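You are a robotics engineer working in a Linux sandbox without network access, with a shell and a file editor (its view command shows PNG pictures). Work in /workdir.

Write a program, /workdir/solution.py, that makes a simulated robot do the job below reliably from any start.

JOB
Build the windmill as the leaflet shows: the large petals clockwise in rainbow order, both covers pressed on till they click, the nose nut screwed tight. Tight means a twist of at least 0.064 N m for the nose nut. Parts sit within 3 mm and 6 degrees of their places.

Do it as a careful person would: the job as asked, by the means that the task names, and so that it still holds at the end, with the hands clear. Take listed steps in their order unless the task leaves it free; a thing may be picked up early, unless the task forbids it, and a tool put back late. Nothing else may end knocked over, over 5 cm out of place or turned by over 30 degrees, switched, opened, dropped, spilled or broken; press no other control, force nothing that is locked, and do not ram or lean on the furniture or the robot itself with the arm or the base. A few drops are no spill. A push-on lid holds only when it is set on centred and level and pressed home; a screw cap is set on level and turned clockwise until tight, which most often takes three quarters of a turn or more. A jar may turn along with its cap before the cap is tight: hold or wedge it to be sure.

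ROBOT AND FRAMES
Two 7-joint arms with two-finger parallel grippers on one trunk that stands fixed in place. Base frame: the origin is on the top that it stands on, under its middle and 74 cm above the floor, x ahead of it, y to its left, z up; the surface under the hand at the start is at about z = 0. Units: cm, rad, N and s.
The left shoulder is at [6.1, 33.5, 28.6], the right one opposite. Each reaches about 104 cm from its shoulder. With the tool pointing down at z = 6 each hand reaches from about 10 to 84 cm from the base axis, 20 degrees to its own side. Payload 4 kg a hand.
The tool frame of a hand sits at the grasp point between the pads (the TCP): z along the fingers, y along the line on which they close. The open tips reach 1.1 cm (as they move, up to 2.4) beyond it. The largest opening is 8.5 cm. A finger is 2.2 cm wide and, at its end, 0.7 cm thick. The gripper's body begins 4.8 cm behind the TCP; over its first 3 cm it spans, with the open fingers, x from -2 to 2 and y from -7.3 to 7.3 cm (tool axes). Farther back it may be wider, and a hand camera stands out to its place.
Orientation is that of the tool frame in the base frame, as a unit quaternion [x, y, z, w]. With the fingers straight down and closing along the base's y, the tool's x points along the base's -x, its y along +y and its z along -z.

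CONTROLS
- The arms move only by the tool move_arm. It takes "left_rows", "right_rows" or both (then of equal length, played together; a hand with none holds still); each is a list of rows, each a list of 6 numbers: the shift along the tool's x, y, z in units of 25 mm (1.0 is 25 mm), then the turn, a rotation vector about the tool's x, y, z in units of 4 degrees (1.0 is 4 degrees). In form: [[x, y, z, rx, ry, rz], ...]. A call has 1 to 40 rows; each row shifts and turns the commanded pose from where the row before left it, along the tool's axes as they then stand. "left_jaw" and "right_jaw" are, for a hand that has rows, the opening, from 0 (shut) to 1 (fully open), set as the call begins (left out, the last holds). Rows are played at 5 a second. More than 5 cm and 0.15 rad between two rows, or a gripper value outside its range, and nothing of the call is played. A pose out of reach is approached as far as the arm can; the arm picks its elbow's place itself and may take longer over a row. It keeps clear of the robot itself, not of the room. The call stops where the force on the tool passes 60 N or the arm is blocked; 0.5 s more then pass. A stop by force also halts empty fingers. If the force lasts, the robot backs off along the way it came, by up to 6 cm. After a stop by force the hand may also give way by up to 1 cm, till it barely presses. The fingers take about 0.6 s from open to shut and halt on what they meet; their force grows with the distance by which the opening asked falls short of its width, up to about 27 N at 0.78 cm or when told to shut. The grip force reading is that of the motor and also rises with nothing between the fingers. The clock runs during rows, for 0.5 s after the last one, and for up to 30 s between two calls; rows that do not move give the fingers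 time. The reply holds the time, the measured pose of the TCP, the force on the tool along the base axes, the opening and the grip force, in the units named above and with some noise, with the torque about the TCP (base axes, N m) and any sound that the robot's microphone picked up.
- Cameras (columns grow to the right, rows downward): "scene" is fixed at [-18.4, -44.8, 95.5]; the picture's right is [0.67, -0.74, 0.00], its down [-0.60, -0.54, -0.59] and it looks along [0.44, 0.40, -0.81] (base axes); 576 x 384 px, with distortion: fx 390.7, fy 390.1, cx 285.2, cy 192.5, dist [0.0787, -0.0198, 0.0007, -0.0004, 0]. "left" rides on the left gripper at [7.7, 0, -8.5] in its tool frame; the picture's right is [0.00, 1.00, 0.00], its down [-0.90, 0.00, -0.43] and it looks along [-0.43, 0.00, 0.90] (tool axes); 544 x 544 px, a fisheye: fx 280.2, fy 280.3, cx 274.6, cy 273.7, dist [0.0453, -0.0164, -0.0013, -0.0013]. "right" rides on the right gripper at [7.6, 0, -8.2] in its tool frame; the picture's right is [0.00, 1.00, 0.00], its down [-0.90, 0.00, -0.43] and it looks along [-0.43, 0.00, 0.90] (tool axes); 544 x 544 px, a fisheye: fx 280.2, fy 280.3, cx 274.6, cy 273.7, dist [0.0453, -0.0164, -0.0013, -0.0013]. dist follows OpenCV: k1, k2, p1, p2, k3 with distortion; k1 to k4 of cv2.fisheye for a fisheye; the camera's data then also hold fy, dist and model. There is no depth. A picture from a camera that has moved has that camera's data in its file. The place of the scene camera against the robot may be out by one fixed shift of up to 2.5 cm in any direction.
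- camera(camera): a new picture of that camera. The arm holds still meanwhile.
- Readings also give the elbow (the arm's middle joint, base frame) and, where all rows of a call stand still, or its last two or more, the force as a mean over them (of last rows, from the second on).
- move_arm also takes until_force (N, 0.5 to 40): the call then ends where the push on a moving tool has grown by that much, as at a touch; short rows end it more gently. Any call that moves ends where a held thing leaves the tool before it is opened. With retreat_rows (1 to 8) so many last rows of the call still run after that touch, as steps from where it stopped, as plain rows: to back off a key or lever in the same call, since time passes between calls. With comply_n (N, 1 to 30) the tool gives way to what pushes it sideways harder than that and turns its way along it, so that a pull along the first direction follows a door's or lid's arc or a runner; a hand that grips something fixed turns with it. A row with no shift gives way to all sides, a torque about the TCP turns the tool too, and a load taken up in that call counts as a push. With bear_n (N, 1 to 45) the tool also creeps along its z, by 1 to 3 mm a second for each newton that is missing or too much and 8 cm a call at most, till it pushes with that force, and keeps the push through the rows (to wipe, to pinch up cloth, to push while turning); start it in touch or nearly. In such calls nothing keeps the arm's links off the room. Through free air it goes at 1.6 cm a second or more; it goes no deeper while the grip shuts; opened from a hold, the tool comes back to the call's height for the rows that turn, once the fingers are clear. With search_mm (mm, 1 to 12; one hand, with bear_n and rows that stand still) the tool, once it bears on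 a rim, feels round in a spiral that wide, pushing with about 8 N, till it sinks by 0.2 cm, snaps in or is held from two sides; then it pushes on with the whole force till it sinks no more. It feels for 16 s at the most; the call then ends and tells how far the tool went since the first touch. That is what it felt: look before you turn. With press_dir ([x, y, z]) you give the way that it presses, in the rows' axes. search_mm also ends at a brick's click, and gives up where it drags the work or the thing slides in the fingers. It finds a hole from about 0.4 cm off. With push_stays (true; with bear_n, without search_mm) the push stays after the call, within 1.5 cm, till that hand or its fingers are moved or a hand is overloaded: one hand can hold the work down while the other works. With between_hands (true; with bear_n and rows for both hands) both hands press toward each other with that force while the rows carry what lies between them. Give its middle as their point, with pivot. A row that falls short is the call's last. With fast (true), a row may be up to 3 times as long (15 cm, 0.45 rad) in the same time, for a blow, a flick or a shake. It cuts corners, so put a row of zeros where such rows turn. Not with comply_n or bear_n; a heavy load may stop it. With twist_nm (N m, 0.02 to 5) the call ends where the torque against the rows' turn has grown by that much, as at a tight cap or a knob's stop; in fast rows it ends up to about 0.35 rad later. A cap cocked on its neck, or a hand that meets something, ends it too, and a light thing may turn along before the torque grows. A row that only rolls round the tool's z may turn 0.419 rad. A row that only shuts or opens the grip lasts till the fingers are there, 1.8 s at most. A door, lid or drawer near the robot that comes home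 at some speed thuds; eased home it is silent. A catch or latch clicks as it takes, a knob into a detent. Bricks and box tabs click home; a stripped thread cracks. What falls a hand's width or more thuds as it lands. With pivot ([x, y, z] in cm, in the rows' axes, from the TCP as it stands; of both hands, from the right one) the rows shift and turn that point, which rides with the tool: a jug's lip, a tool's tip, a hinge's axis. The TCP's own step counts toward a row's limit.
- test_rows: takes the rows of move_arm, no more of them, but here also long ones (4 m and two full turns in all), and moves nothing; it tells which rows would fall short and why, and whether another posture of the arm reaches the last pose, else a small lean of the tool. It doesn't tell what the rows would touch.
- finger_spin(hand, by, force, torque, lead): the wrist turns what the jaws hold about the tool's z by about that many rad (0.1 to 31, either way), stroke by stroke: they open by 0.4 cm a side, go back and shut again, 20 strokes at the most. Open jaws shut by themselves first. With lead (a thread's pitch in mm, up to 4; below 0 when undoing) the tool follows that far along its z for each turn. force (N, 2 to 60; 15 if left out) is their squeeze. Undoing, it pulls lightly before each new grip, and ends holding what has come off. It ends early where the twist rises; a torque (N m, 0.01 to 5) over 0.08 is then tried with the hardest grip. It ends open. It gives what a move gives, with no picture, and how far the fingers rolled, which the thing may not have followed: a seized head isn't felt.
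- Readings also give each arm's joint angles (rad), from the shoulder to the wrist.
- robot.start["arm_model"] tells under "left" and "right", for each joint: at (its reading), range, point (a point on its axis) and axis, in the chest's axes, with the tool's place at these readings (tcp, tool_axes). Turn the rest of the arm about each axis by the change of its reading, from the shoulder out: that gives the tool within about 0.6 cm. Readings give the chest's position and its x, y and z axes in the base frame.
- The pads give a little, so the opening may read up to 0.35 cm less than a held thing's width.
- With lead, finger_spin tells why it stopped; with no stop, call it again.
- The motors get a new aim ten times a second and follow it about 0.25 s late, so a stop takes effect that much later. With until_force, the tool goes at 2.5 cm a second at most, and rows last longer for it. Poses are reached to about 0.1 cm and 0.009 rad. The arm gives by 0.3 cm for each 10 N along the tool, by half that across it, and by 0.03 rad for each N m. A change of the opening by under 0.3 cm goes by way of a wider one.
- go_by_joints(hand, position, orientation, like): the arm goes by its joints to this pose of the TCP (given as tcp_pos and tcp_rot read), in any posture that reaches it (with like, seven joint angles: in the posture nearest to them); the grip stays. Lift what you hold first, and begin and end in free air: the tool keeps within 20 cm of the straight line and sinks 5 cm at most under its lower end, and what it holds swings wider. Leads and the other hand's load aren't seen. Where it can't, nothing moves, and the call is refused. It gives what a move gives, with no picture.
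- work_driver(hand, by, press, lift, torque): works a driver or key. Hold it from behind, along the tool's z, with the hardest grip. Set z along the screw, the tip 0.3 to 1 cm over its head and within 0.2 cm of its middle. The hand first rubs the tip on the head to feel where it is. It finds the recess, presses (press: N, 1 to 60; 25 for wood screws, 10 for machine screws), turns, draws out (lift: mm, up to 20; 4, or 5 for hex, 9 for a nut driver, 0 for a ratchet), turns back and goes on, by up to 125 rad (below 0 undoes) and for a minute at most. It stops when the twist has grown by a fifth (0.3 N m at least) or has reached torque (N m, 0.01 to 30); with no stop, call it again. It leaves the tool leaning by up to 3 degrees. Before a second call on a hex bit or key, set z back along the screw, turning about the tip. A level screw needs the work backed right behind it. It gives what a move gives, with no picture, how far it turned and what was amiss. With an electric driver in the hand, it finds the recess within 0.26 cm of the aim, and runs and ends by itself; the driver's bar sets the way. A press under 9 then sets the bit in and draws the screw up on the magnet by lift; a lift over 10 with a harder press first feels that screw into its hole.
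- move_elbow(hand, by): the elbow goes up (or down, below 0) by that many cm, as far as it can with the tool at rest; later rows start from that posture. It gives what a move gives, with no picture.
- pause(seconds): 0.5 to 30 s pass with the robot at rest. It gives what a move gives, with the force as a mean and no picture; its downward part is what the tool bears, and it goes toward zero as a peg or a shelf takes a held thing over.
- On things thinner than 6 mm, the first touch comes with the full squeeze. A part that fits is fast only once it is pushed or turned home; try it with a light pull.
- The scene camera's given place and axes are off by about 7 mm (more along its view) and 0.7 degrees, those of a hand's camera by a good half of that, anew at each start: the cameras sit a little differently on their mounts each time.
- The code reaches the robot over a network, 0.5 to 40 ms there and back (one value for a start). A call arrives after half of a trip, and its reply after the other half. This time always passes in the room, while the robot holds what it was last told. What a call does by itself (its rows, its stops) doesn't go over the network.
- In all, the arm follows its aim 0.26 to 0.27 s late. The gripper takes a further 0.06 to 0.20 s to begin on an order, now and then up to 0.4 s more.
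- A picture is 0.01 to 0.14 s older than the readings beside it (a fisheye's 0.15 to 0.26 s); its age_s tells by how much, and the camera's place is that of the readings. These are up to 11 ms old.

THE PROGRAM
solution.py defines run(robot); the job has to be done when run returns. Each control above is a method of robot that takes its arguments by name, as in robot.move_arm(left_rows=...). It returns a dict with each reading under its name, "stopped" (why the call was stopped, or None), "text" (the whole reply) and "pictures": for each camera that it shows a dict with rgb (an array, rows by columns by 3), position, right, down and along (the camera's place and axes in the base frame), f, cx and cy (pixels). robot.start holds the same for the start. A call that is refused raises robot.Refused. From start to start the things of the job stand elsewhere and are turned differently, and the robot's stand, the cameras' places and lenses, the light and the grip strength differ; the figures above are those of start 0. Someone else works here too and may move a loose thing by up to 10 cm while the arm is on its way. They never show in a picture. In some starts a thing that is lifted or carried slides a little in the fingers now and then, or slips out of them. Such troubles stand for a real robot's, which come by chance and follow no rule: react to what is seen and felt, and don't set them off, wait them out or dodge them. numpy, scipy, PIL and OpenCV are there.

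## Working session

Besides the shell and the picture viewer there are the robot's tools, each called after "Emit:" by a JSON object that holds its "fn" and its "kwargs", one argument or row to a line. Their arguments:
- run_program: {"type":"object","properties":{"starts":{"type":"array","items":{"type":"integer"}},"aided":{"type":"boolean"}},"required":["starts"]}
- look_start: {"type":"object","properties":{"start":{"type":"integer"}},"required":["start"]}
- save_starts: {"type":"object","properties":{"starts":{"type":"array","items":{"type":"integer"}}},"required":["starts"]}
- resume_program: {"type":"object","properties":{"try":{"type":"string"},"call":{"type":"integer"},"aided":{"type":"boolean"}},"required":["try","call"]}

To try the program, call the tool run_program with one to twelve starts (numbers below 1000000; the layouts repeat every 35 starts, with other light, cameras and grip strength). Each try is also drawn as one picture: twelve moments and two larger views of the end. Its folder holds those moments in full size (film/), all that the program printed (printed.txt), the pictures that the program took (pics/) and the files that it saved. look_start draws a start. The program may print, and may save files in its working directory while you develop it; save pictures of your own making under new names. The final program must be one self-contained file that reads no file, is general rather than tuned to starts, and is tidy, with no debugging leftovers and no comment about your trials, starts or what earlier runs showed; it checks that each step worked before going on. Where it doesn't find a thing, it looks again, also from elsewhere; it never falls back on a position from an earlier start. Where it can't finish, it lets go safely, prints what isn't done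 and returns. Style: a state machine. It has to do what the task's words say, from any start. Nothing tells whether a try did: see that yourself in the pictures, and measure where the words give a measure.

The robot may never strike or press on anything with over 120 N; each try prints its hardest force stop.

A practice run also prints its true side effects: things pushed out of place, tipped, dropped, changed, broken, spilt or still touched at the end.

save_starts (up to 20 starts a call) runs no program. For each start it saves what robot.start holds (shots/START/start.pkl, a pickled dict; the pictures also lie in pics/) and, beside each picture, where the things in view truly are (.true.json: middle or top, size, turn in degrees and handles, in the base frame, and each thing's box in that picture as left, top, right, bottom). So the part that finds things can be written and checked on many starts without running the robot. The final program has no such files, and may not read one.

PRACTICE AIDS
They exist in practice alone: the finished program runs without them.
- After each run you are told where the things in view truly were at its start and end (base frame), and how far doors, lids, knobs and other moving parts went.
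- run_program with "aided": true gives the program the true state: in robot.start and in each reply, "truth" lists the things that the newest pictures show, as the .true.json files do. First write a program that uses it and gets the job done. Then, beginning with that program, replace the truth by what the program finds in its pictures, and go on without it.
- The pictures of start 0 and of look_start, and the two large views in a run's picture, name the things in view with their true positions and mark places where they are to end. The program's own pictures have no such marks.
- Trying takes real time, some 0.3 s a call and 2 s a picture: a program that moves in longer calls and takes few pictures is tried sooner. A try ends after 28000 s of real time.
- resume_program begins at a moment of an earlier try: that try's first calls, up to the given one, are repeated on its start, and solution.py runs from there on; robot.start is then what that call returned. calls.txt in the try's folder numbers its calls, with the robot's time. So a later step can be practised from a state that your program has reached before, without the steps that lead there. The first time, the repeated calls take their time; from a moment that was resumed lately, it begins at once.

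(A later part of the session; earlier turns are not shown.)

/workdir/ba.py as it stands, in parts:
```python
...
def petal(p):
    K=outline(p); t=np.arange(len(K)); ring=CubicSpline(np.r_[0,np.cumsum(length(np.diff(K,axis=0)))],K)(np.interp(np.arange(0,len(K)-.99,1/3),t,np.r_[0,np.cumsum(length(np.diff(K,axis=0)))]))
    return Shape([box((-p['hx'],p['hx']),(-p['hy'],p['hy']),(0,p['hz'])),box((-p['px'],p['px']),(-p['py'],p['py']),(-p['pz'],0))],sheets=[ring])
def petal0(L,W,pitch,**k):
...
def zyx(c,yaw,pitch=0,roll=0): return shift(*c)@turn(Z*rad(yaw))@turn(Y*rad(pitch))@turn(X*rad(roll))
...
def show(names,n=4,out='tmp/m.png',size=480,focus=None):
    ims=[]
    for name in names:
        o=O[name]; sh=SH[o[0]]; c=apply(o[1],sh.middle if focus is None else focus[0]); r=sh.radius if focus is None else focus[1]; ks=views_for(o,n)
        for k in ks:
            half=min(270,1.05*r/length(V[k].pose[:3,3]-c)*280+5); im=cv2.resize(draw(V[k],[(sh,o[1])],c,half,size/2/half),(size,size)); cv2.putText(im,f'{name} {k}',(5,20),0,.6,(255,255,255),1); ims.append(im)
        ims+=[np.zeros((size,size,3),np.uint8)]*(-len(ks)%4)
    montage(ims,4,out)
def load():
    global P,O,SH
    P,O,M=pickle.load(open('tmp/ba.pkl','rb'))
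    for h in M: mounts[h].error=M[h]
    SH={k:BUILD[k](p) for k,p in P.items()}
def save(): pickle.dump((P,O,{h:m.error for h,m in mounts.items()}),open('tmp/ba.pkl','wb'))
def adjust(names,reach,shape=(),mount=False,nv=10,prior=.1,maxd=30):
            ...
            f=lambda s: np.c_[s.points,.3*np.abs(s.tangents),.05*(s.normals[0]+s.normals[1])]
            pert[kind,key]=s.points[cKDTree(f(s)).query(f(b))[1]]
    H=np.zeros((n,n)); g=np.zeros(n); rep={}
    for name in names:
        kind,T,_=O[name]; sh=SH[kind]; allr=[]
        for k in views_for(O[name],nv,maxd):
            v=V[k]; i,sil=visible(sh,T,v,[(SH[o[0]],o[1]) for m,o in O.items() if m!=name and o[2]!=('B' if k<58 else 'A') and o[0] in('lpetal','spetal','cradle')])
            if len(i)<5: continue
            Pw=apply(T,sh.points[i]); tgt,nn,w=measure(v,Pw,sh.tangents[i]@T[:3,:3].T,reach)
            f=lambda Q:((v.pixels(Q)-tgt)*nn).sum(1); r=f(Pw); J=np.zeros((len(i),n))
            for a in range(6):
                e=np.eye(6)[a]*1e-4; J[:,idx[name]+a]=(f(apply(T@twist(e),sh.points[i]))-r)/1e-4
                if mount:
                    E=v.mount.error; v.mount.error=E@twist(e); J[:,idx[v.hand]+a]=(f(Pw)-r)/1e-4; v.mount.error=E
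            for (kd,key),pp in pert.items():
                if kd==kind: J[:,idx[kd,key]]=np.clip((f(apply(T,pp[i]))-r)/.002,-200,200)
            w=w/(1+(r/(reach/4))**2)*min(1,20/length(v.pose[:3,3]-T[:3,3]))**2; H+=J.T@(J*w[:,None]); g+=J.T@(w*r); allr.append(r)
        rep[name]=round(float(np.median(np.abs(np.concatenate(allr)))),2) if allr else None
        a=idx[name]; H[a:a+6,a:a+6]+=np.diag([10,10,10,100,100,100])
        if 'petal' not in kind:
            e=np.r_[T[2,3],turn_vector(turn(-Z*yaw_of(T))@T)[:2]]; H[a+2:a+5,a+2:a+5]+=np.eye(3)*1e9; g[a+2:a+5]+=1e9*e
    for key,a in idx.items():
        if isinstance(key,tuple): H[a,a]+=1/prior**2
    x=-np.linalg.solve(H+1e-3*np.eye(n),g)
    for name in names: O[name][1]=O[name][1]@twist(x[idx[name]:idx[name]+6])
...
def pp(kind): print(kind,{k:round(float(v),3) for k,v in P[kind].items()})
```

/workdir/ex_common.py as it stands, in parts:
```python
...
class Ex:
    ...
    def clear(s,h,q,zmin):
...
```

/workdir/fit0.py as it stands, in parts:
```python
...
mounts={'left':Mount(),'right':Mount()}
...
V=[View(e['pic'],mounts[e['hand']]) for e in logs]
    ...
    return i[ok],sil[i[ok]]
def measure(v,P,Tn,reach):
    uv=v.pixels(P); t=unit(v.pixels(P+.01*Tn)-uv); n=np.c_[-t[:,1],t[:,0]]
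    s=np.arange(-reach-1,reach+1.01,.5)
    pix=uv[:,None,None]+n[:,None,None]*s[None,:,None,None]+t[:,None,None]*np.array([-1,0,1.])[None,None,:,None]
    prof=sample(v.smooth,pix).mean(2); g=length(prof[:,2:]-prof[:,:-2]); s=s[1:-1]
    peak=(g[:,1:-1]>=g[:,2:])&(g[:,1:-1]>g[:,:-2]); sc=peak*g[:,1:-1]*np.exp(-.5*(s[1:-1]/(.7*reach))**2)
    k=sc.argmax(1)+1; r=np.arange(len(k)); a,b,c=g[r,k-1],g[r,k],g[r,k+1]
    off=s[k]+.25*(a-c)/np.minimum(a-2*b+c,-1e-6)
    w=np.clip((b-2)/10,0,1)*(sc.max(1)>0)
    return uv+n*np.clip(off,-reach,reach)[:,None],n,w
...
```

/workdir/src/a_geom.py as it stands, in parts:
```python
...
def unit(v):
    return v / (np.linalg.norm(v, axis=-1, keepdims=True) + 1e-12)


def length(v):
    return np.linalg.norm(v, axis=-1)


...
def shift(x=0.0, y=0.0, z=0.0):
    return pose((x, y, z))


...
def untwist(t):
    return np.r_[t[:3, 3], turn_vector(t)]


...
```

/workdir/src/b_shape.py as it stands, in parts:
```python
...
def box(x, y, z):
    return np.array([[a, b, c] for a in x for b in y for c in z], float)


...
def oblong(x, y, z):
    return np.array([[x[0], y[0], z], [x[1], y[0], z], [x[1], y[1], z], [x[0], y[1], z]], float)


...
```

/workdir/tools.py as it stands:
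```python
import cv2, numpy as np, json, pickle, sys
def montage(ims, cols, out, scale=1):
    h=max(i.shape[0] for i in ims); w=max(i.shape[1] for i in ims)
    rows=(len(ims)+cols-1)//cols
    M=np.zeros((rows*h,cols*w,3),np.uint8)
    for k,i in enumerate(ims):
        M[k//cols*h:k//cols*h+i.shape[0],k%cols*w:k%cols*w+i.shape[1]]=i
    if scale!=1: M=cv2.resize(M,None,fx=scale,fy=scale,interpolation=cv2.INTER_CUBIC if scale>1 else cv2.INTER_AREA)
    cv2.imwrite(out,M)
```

View /workdir/tmp/m.png

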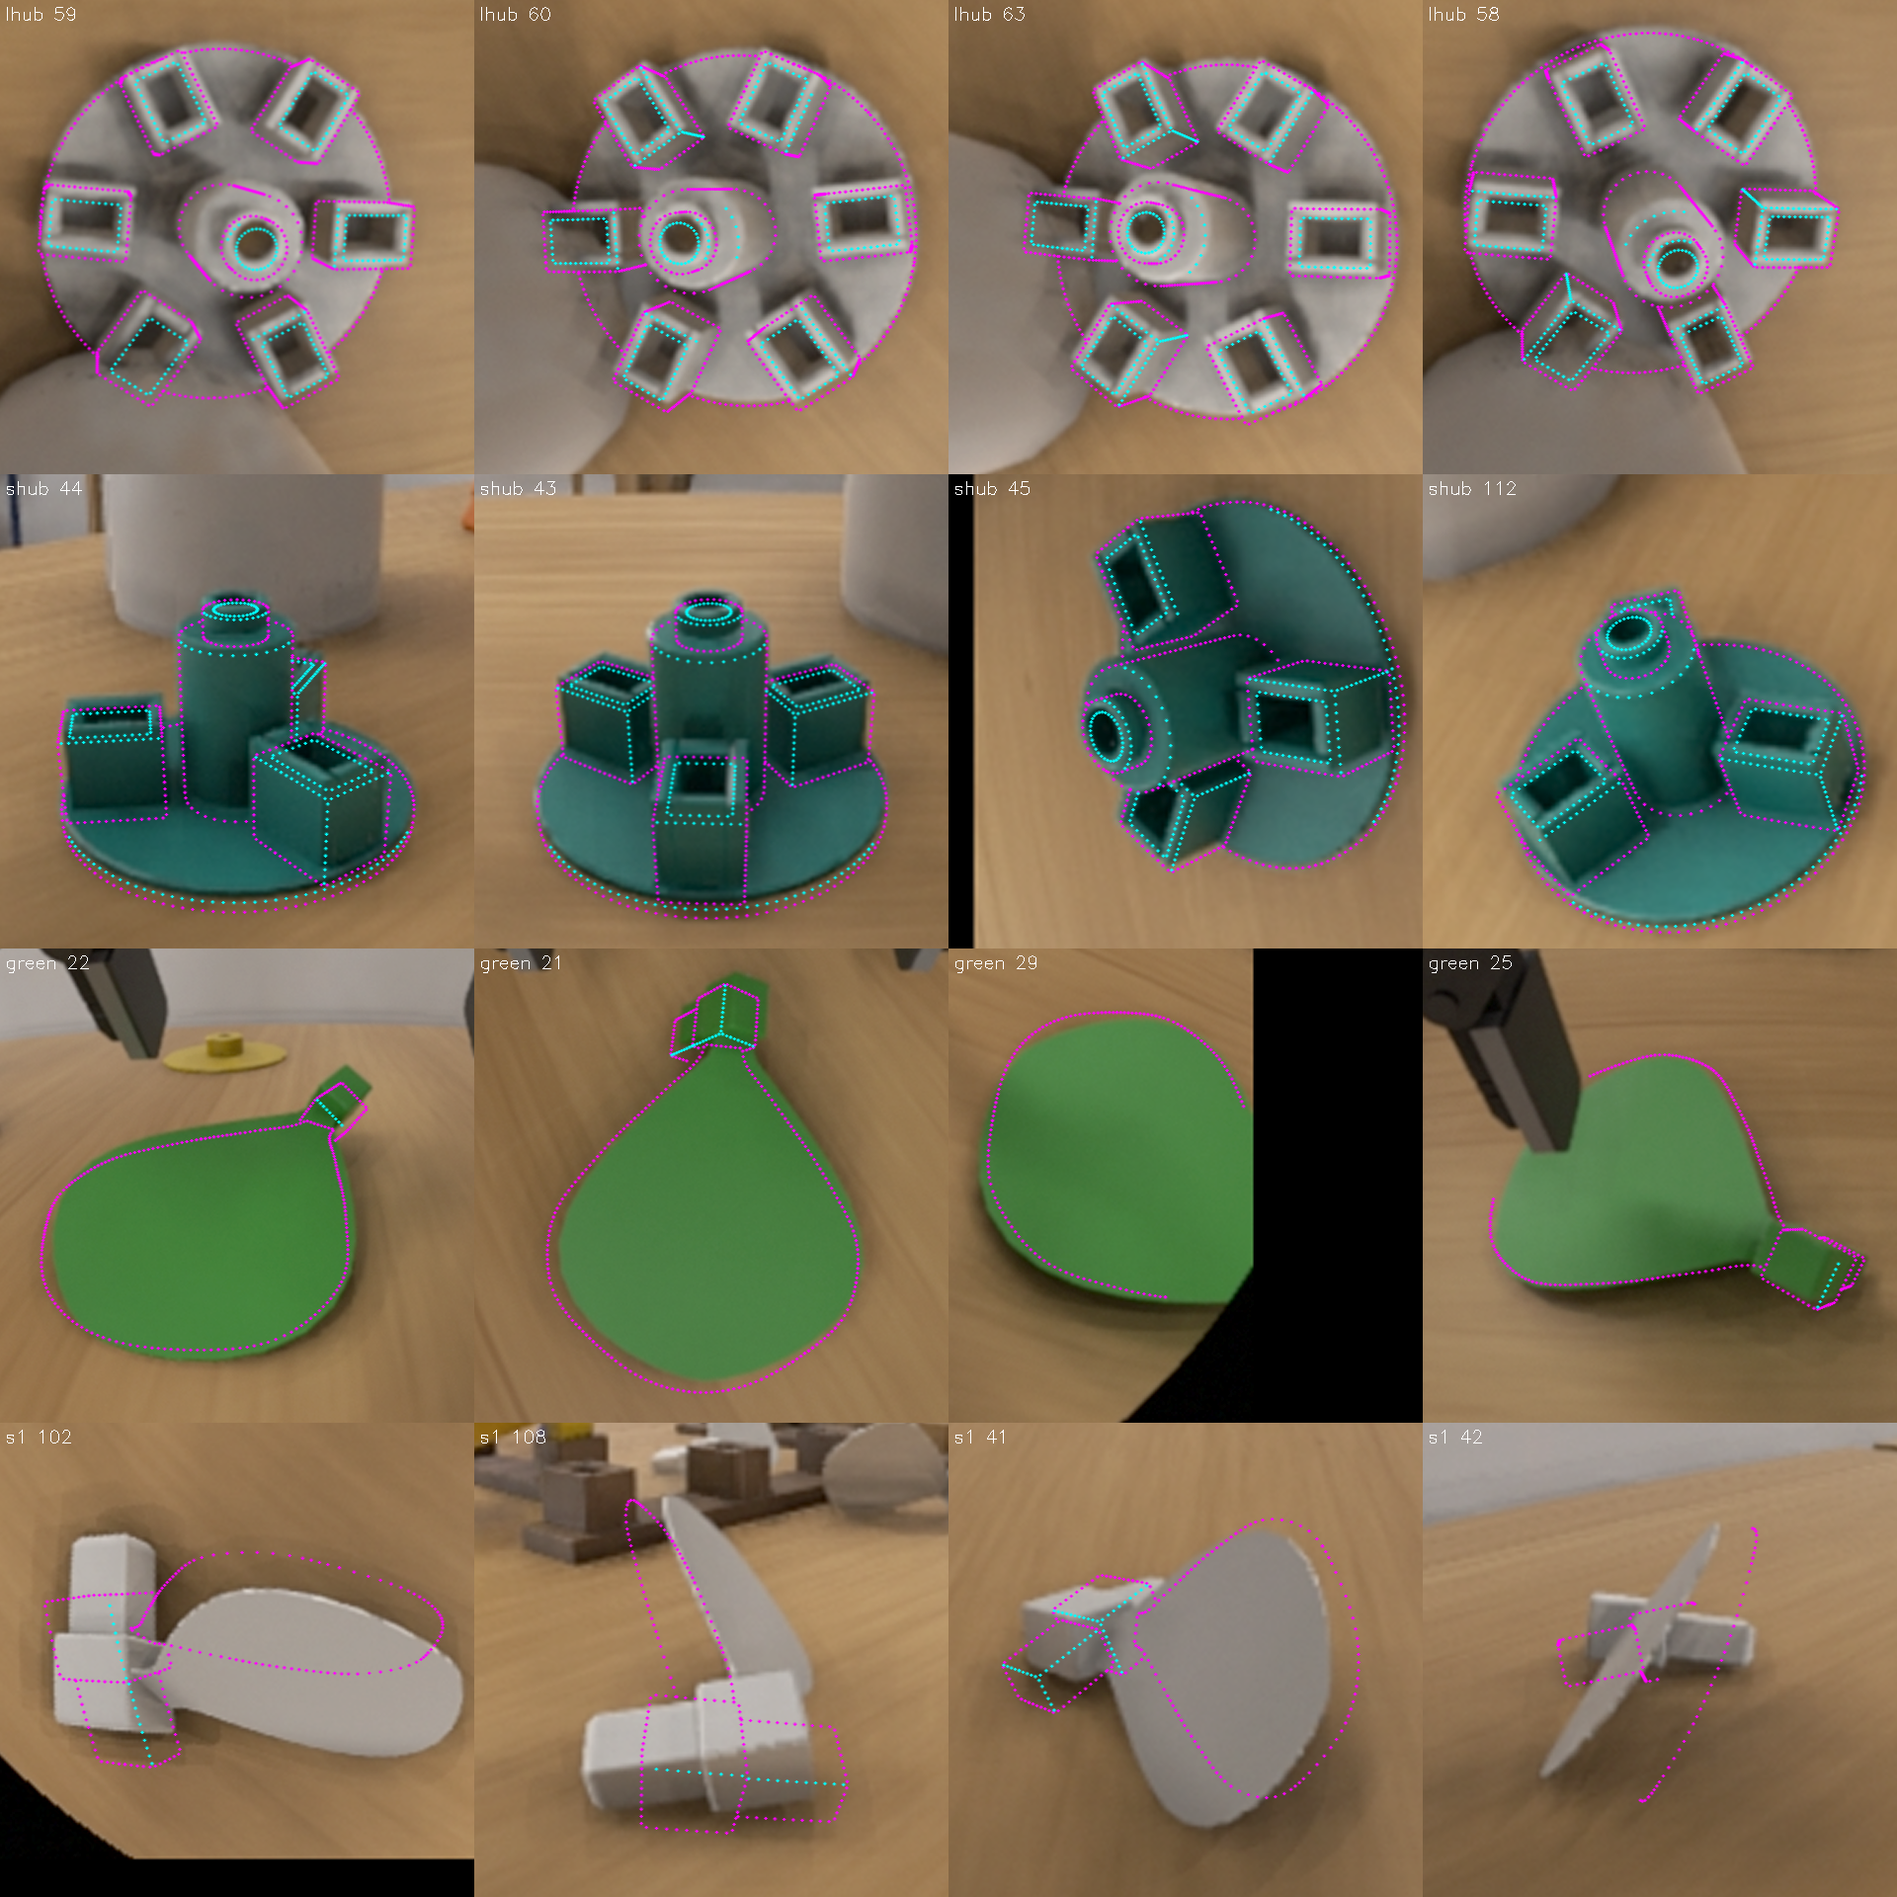

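```bash
cd /workdir; cat > tmp/t4.py <<'EOF'
exec(open('ba.py').read())
load()
for n,c,y in (('s1',[59.1,-31.5,1.4],138),('s2',[41.6,-13.5,1.4],106),('s3',[53.9,-16.3,1.4],-124)): O[n][1]=zyx(c,y,-18,81)@shift(-2.5,0,-.3)
rigid=['lhub','lhubA','shub','lcover','scover','collar','nut']
for r in (6,4,4,3): print(adjust(rigid,r,mount=True))
sp={k:list(P[k]) for k in ['lhub','shub','lcover','scover','collar','nut']}
for k in ('lhub','shub','lcover','scover','collar','nut'): sp[k].remove('r')
for r in (3,3,3,2,2): print(adjust(rigid,r,sp,mount=True))
for k in sp: pp(k)
for h in mounts: print(h,untwist(mounts[h].error))
pet=['yellow','green','purple','red','blue','s1','s2','s3']
for r in (14,14,12,10,8,8,6,6): print(adjust(pet,r))
save()
show(['yellow','green','s1','s2'])
EOF
time python3 tmp/t4.py
```

```text
{'lhub': 1.48, 'lhubA': 1.5, 'shub': 1.24, 'lcover': 1.3, 'scover': 1.86, 'collar': 1.17, 'nut': 1.27}
{'lhub': 1.09, 'lhubA': None, 'shub': 0.9, 'lcover': 0.72, 'scover': 0.96, 'collar': 0.82, 'nut': 0.92}
{'lhub': 0.97, 'lhubA': None, 'shub': 0.89, 'lcover': 0.57, 'scover': 0.79, 'collar': 0.68, 'nut': 0.82}
{'lhub': 0.84, 'lhubA': None, 'shub': 0.79, 'lcover': 0.52, 'scover': 0.7, 'collar': 0.67, 'nut': 0.75}
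{'lhub': 0.81, 'lhubA': None, 'shub': 0.8, 'lcover': 0.51, 'scover': 0.64, 'collar': 0.71, 'nut': 0.77}
{'lhub': 0.63, 'lhubA': None, 'shub': 0.71, 'lcover': 0.43, 'scover': 0.52, 'collar': 0.66, 'nut': 0.64}
{'lhub': 0.5, 'lhubA': None, 'shub': 0.66, 'lcover': 0.42, 'scover': 0.47, 'collar': 0.66, 'nut': 0.59}
{'lhub': 0.41, 'lhubA': None, 'shub': 0.56, 'lcover': 0.41, 'scover': 0.42, 'collar': 0.65, 'nut': 0.56}
{'lhub': 0.39, 'lhubA': None, 'shub': 0.52, 'lcover': 0.41, 'scover': 0.39, 'collar': 0.62, 'nut': 0.57}
lhub {'r': 4.4, 't': 0.195, 'br': 1.107, 'bz': 3.417, 'nr': 0.603, 'nz': 3.958, 'bore': 0.387, 'sr': 3.208, 'sx': 0.938, 'sy': 0.736, 'sz': 1.895, 'hx': 0.666, 'hy': 0.461}
shub {'r': 3.5, 't': 0.157, 'br': 1.084, 'bz': 3.51, 'nr': 0.557, 'nz': 4.04, 'bore': 0.374, 'sr': 2.32, 'sx': 0.921, 'sy': 0.714, 'sz': 1.948, 'hx': 0.67, 'hy': 0.45}
lcover {'r': 4.0, 't': 0.187, 'kr': 1.178, 'kz': 1.405, 'bore': 0.379}
scover {'r': 3.1, 't': 0.249, 'kr': 1.181, 'kz': 1.48, 'bore': 0.39}
collar {'r': 0.9, 'h': 1.314, 'bore': 0.397}
nut {'r': 1.3, 'h1': 1.022, 'r2': 1.172, 'h': 1.713}
left [ 0.168 -0.464 -0.548 -0.005  0.001  0.001]
right [-0.57   0.152 -1.219 -0.001  0.005 -0.005]
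{'yellow': 2.85, 'green': 3.94, 'purple': 3.42, 'red': 2.78, 'blue': 2.01, 's1': 3.51, 's2': 2.82, 's3': 2.53}
{'yellow': 1.22, 'green': 1.53, 'purple': 1.99, 'red': 1.39, 'blue': 0.9, 's1': 1.58, 's2': 1.44, 's3': 0.92}
{'yellow': 1.11, 'green': 1.16, 'purple': 1.4, 'red': 1.26, 'blue': 0.82, 's1': 1.3, 's2': 1.21, 's3': 0.71}
{'yellow': 1.11, 'green': 1.12, 'purple': 1.14, 'red': 1.28, 'blue': 0.81, 's1': 1.24, 's2': 1.12, 's3': 0.6}
{'yellow': 1.06, 'green': 1.12, 'purple': 1.03, 'red': 1.28, 'blue': 0.8, 's1': 1.19, 's2': 1.07, 's3': 0.57}
{'yellow': 1.06, 'green': 1.12, 'purple': 1.01, 'red': 1.27, 'blue': 0.79, 's1': 1.19, 's2': 1.06, 's3': 0.54}
{'yellow': 1.02, 'green': 1.09, 'purple': 0.97, 'red': 1.21, 'blue': 0.77, 's1': 1.15, 's2': 1.0, 's3': 0.52}
{'yellow': 1.02, 'green': 1.09, 'purple': 0.96, 'red': 1.17, 'blue': 0.77, 's1': 1.14, 's2': 1.0, 's3': 0.52}
real	0m18.972s
user	0m25.681s
sys	0m3.344s
```

View /workdir/tmp/m.png

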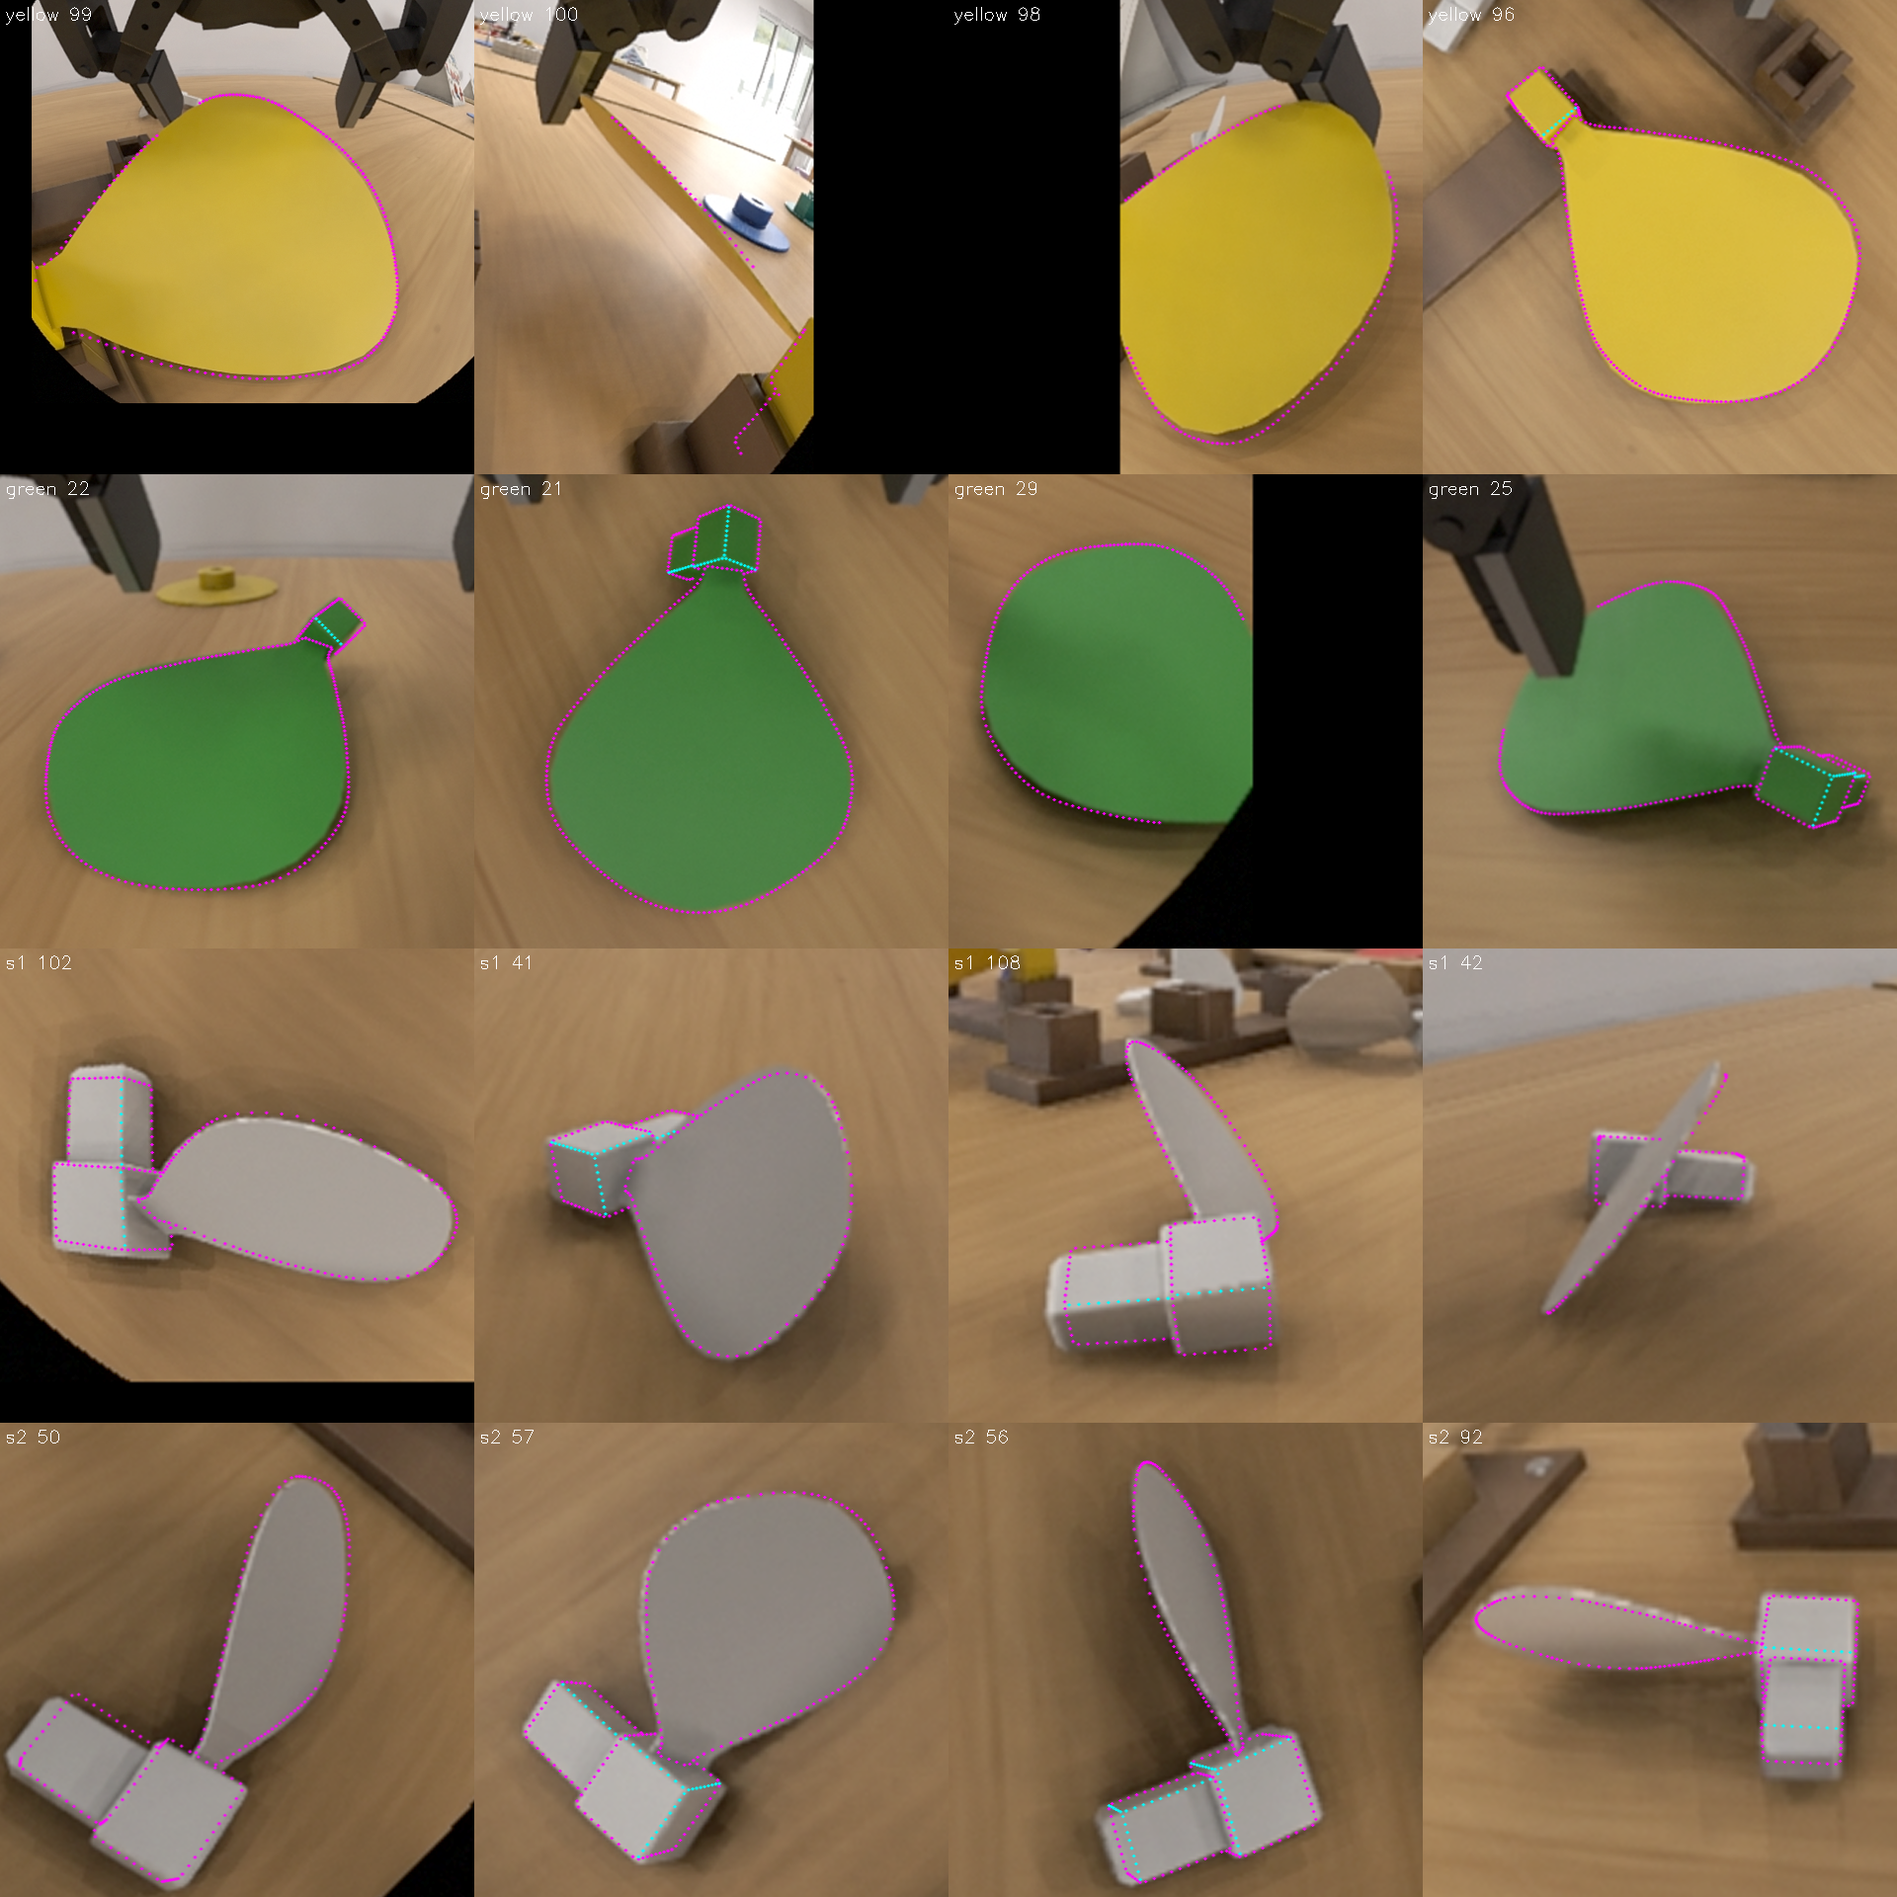

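```bash
cd /workdir; python3 - <<'EOF'
s=open('fit0.py').read()
s=s.replace("def measure(v,P,Tn,reach):","def measure(v,P,Tn,reach,sil):")
s=s.replace("g=length(prof[:,2:]-prof[:,:-2]); s=s[1:-1]","d=prof[:,2:]-prof[:,:-2]; u=unit(prof[:,1:-1]); g=length(d-(.65*sil)[:,None,None]*u*(d*u).sum(-1,keepdims=True))*(1+sil[:,None]); s=s[1:-1]")
open('fit0.py','w').write(s)
s=open('ba.py').read()
s=s.replace("T[:3,:3].T,reach)","T[:3,:3].T,reach,sil&(kind not in('collar','rack','srack','cradle')))")
s=s.replace("box((-p['px'],p['px']),(-p['py'],p['py']),(-p['pz'],0))]","np.r_[box((-p['px'],p['px']),(-p['py'],p['py']),(p['ch']-p['pz'],0)),oblong((p['cw']-p['px'],p['px']-p['cw']),(p['cw']-p['py'],p['py']-p['cw']),-p['pz'])]]")
s=s.replace("allr.append(r)","allr.append(r); VR.setdefault(k,[]).append((nn,r,w))").replace("rep={}","rep={}; VR.clear()").replace("def load():","VR={}\ndef load():")
open('ba.py','w').write(s)
EOF
cat > tmp/t5.py <<'EOF'
exec(open('ba.py').read())
P,O,M=pickle.load(open('tmp/ba.pkl','rb'))
for k in ('lpetal','spetal'): P[k].update(ch=.15,cw=.12,pz=1.7,hz=1.4,hx=.8)
O.pop('lhubA')
pickle.dump((P,O,M),open('tmp/ba.pkl','wb')); load()
pet=['yellow','green','purple','red','blue','s1','s2','s3']
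rigid=['lhub','shub','lcover','scover','collar','nut']
sp={k:list(P[k]) for k in ['lhub','shub','lcover','scover','collar','nut','lpetal','spetal']}
for k in ('lpetal','spetal'): sp[k].remove('ch'); sp[k].remove('cw')
for r in (6,5,4,4,3,3,3,2.5,2.5): print(adjust(pet+rigid,r,sp,mount=True,nv=14,prior=.02))
for k in sp: pp(k)
for h in mounts: print(h,untwist(mounts[h].error))
for k in sorted(VR):
    n,r,w=[np.concatenate(x) for x in zip(*VR[k])]; print(k,V[k].hand[0],len(r),np.linalg.solve(n.T@(n*w[:,None])+1e-3*np.eye(2),n.T@(w*r)).round(2),end=' | ')
save()
show(['yellow','green','s1','s2'])
EOF
time python3 tmp/t5.py
```

```text
{'yellow': 1.2, 'green': 1.09, 'purple': 0.98, 'red': 1.07, 'blue': 0.82, 's1': 0.98, 's2': 0.94, 's3': 0.51, 'lhub': 0.48, 'shub': 0.7, 'lcover': 0.43, 'scover': 0.45, 'collar': 0.7, 'nut': 0.62}
{'yellow': 0.61, 'green': 0.4, 'purple': 0.58, 'red': 0.7, 'blue': 0.47, 's1': 0.48, 's2': 0.51, 's3': 0.27, 'lhub': 0.47, 'shub': 0.68, 'lcover': 0.36, 'scover': 0.4, 'collar': 0.62, 'nut': 0.6}
{'yellow': 0.46, 'green': 0.28, 'purple': 0.42, 'red': 0.59, 'blue': 0.41, 's1': 0.39, 's2': 0.41, 's3': 0.24, 'lhub': 0.45, 'shub': 0.64, 'lcover': 0.34, 'scover': 0.41, 'collar': 0.58, 'nut': 0.62}
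{'yellow': 0.42, 'green': 0.27, 'purple': 0.41, 'red': 0.54, 'blue': 0.38, 's1': 0.37, 's2': 0.41, 's3': 0.24, 'lhub': 0.43, 'shub': 0.63, 'lcover': 0.33, 'scover': 0.41, 'collar': 0.56, 'nut': 0.62}
{'yellow': 0.39, 'green': 0.27, 'purple': 0.41, 'red': 0.52, 'blue': 0.36, 's1': 0.37, 's2': 0.41, 's3': 0.23, 'lhub': 0.4, 'shub': 0.58, 'lcover': 0.32, 'scover': 0.41, 'collar': 0.55, 'nut': 0.6}
{'yellow': 0.38, 'green': 0.26, 'purple': 0.41, 'red': 0.51, 'blue': 0.35, 's1': 0.36, 's2': 0.4, 's3': 0.22, 'lhub': 0.39, 'shub': 0.55, 'lcover': 0.32, 'scover': 0.41, 'collar': 0.56, 'nut': 0.59}
{'yellow': 0.38, 'green': 0.27, 'purple': 0.41, 'red': 0.51, 'blue': 0.35, 's1': 0.36, 's2': 0.4, 's3': 0.22, 'lhub': 0.39, 'shub': 0.54, 'lcover': 0.32, 'scover': 0.41, 'collar': 0.55, 'nut': 0.59}
{'yellow': 0.37, 'green': 0.27, 'purple': 0.41, 'red': 0.51, 'blue': 0.35, 's1': 0.35, 's2': 0.4, 's3': 0.22, 'lhub': 0.38, 'shub': 0.51, 'lcover': 0.32, 'scover': 0.4, 'collar': 0.55, 'nut': 0.58}
{'yellow': 0.37, 'green': 0.26, 'purple': 0.41, 'red': 0.51, 'blue': 0.35, 's1': 0.35, 's2': 0.4, 's3': 0.22, 'lhub': 0.38, 'shub': 0.49, 'lcover': 0.32, 'scover': 0.4, 'collar': 0.56, 'nut': 0.57}
lhub {'r': 4.404, 't': 0.231, 'br': 1.109, 'bz': 3.431, 'nr': 0.382, 'nz': 3.974, 'bore': 0.387, 'sr': 3.204, 'sx': 0.939, 'sy': 0.736, 'sz': 1.917, 'hx': 0.647, 'hy': 0.445}
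shub {'r': 3.479, 't': 0.168, 'br': 1.085, 'bz': 3.511, 'nr': 0.404, 'nz': 4.086, 'bore': 0.383, 'sr': 2.298, 'sx': 0.917, 'sy': 0.716, 'sz': 2.001, 'hx': 0.651, 'hy': 0.482}
lcover {'r': 3.979, 't': 0.216, 'kr': 1.18, 'kz': 1.425, 'bore': 0.38}
scover {'r': 3.064, 't': 0.306, 'kr': 1.171, 'kz': 1.513, 'bore': 0.393}
collar {'r': 0.872, 'h': 1.341, 'bore': 0.396}
nut {'r': 1.284, 'h1': 1.018, 'r2': 1.166, 'h': 1.72}
lpetal {'hx': 0.774, 'hy': 0.571, 'hz': 1.423, 'px': 0.588, 'py': 0.389, 'pz': 1.726, 'x0': 0.788, 'L': 9.087, 'bz': 0.864, 'pitch': 0.488, 'ht': -0.126, 'wa0': 0.528, 'wb0': 0.59, 'ha0': -0.079, 'hb0': -0.046, 'wa1': 0.64, 'wb1': 0.664, 'ha1': -0.079, 'hb1': -0.082, 'wa2': 1.11, 'wb2': 1.128, 'ha2': -0.059, 'hb2': -0.094, 'wa3': 1.755, 'wb3': 1.761, 'ha3': -0.027, 'hb3': -0.06, 'wa4': 2.502, 'wb4': 2.486, 'ha4': 0.02, 'hb4': 0.016, 'wa5': 3.261, 'wb5': 3.226, 'ha5': 0.09, 'hb5': 0.09, 'wa6': 3.765, 'wb6': 3.73, 'ha6': 0.146, 'hb6': 0.142, 'wa7': 3.893, 'wb7': 3.87, 'ha7': 0.15, 'hb7': 0.162, 'wa8': 3.551, 'wb8': 3.553, 'ha8': 0.113, 'hb8': 0.127, 'wa9': 2.863, 'wb9': 2.867, 'ha9': 0.039, 'hb9': 0.057, 'wa10': 1.961, 'wb10': 1.977, 'ha10': -0.031, 'hb10': -0.013, 'wa11': 1.057, 'wb11': 1.086, 'ha11': -0.097, 'hb11': -0.071, 'ch': 0.15, 'cw': 0.12}
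spetal {'hx': 0.787, 'hy': 0.562, 'hz': 1.472, 'px': 0.611, 'py': 0.394, 'pz': 1.725, 'x0': 0.654, 'L': 5.058, 'bz': 0.806, 'pitch': -0.506, 'ht': -0.016, 'wa0': 0.348, 'wb0': 0.292, 'ha0': -0.043, 'hb0': -0.027, 'wa1': 0.495, 'wb1': 0.496, 'ha1': -0.062, 'hb1': -0.022, 'wa2': 0.671, 'wb2': 0.664, 'ha2': -0.013, 'hb2': -0.019, 'wa3': 1.008, 'wb3': 1.019, 'ha3': -0.013, 'hb3': -0.017, 'wa4': 1.466, 'wb4': 1.464, 'ha4': 0.025, 'hb4': 0.001, 'wa5': 1.925, 'wb5': 1.876, 'ha5': 0.055, 'hb5': 0.056, 'wa6': 2.246, 'wb6': 2.198, 'ha6': 0.076, 'hb6': 0.063, 'wa7': 2.333, 'wb7': 2.287, 'ha7': 0.086, 'hb7': 0.07, 'wa8': 2.13, 'wb8': 2.095, 'ha8': 0.062, 'hb8': 0.06, 'wa9': 1.74, 'wb9': 1.686, 'ha9': 0.048, 'hb9': 0.042, 'wa10': 1.192, 'wb10': 1.155, 'ha10': 0.01, 'hb10': 0.003, 'wa11': 0.648, 'wb11': 0.618, 'ha11': -0.024, 'hb11': -0.015, 'ch': 0.15, 'cw': 0.12}
left [ 0.152 -0.453 -0.55  -0.005  0.001  0.002]
right [-0.621  0.185 -1.19  -0.001  0.006 -0.005]
13 l 362 [-0.49 -0.16] | 14 l 405 [0.74 0.14] | 15 l 324 [-0.03 -0.25] | 16 l 354 [-0.14 -0.02] | 17 l 350 [1.29 0.66] | 18 l 354 [-0.78  0.81] | 19 l 443 [-0.06  0.09] | 20 l 513 [-0.05  1.  ] | 21 l 251 [0.2  0.15] | 22 l 194 [-0.27 -0.12] | 23 l 205 [-0.35 -0.25] | 24 l 210 [ 0.08 -0.03] | 25 l 549 [-0.    0.18] | 26 l 368 [ 0.4  -0.47] | 27 l 180 [ 0.19 -0.01] | 28 l 116 [-0.31 -0.47] | 29 l 429 [-0.32  0.12] | 30 l 409 [-0.12 -0.04] | 31 l 335 [0.11 0.2 ] | 32 l 335 [-0.14 -0.07] | 33 l 469 [-0.13  0.27] | 34 l 357 [-0.11  0.09] | 35 r 191 [-0.27  0.12] | 36 r 210 [-0.33 -0.29] | 37 r 369 [-0.1   0.01] | 38 r 204 [0.15 0.35] | 39 r 289 [-0.07  0.18] | 40 r 384 [0.19 0.17] | 41 r 183 [ 0.23 -0.01] | 42 r 146 [ 0.08 -0.79] | 43 r 662 [-0.09  0.03] | 44 r 632 [ 0.08 -0.03] | 45 r 924 [-0.08  0.08] | 46 r 952 [ 0.12 -0.11] |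 47 r 722 [ 0.32 -0.05] | 48 r 699 [-0.67  0.62] | 49 r 424 [ 0.16 -0.11] | 50 r 392 [-0.28  0.34] | 52 r 183 [ 0.16 -0.09] | 53 r 109 [-1.59 -0.68] | 54 r 545 [-0.28  0.02] | 56 r 507 [ 0.19 -0.71] | 57 r 584 [-0.01 -0.27] | 58 l 1244 [ 0.01 -0.12] | 59 l 1140 [0.16 0.06] | 60 l 1207 [ 0.07 -0.12] | 62 l 135 [-0.09 -0.18] | 63 l 1204 [-0.09 -0.  ] | 64 l 1201 [ 0.09 -0.06] | 65 l 1154 [ 0.12 -0.16] | 67 l 330 [0.22 0.04] | 68 l 378 [-0.32 -0.1 ] | 70 l 379 [-0.05 -0.15] | 71 l 402 [0.04 0.15] | 74 l 257 [-0.09 -0.21] | 82 l 1127 [-0.04 -0.06] | 83 l 267 [0.01 0.25] | 84 l 1208 [0.12 0.01] | 85 l 267 [0.17 0.27] | 86 l 98 [-0.06 -0.11] | 87 l 397 [-0.    0.06] | 88 l 600 [-0.12  0.21] | 89 l 241 [ 0.08 -0.07] | 90 r 528 [ 0.09 -0.06] | 91 r 831 [-0.04  0.  ] | 92 r 370 [-0.22 -0.06] | 94 r 211 [ 0.16 -0.09] | 95 r 828 [0.16 0.02] | 96 r 434 [0.01 0.57] | 97 r 206 [ 0.  -0.1] | 98 r 364 [-0.14 -0.14] | 99 r 121 [-0.24  0.01] | 100 r 496 [-0.13 -0.29] | 101 r 629 [ 0.06 -0.04] | 102 r 398 [0.19 0.07] | 103 r 303 [0.22 0.14] | 104 r 304 [ 0.07 -0.13] | 105 r 301 [-0.01 -0.26] | 107 r 253 [ 0.23 -0.09] | 108 r 180 [-0.11  0.08] | 109 r 211 [0.14 0.65] | 110 r 636 [0.12 0.21] | 111 r 645 [-0.03  0.06] | 112 r 965 [ 0.07 -0.13] | 113 r 976 [0.08 0.08] | 114 r 1000 [-0.12 -0.07] | 116 r 992 [0.17 0.28] | 117 r 320 [0.06 0.06] | 118 r 618 [0.   0.19] | 119 r 403 [0.07 0.25] | 120 r 374 [-0.32 -0.05] | 121 r 216 [-0.14 -0.23] | 125 r 190 [-0.13  0.04] | 126 r 183 [-0.05  0.02] | 127 r 208 [-0.12 -0.04] | 
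real	0m42.987s
user	1m5.881s
sys	0m3.319s
```

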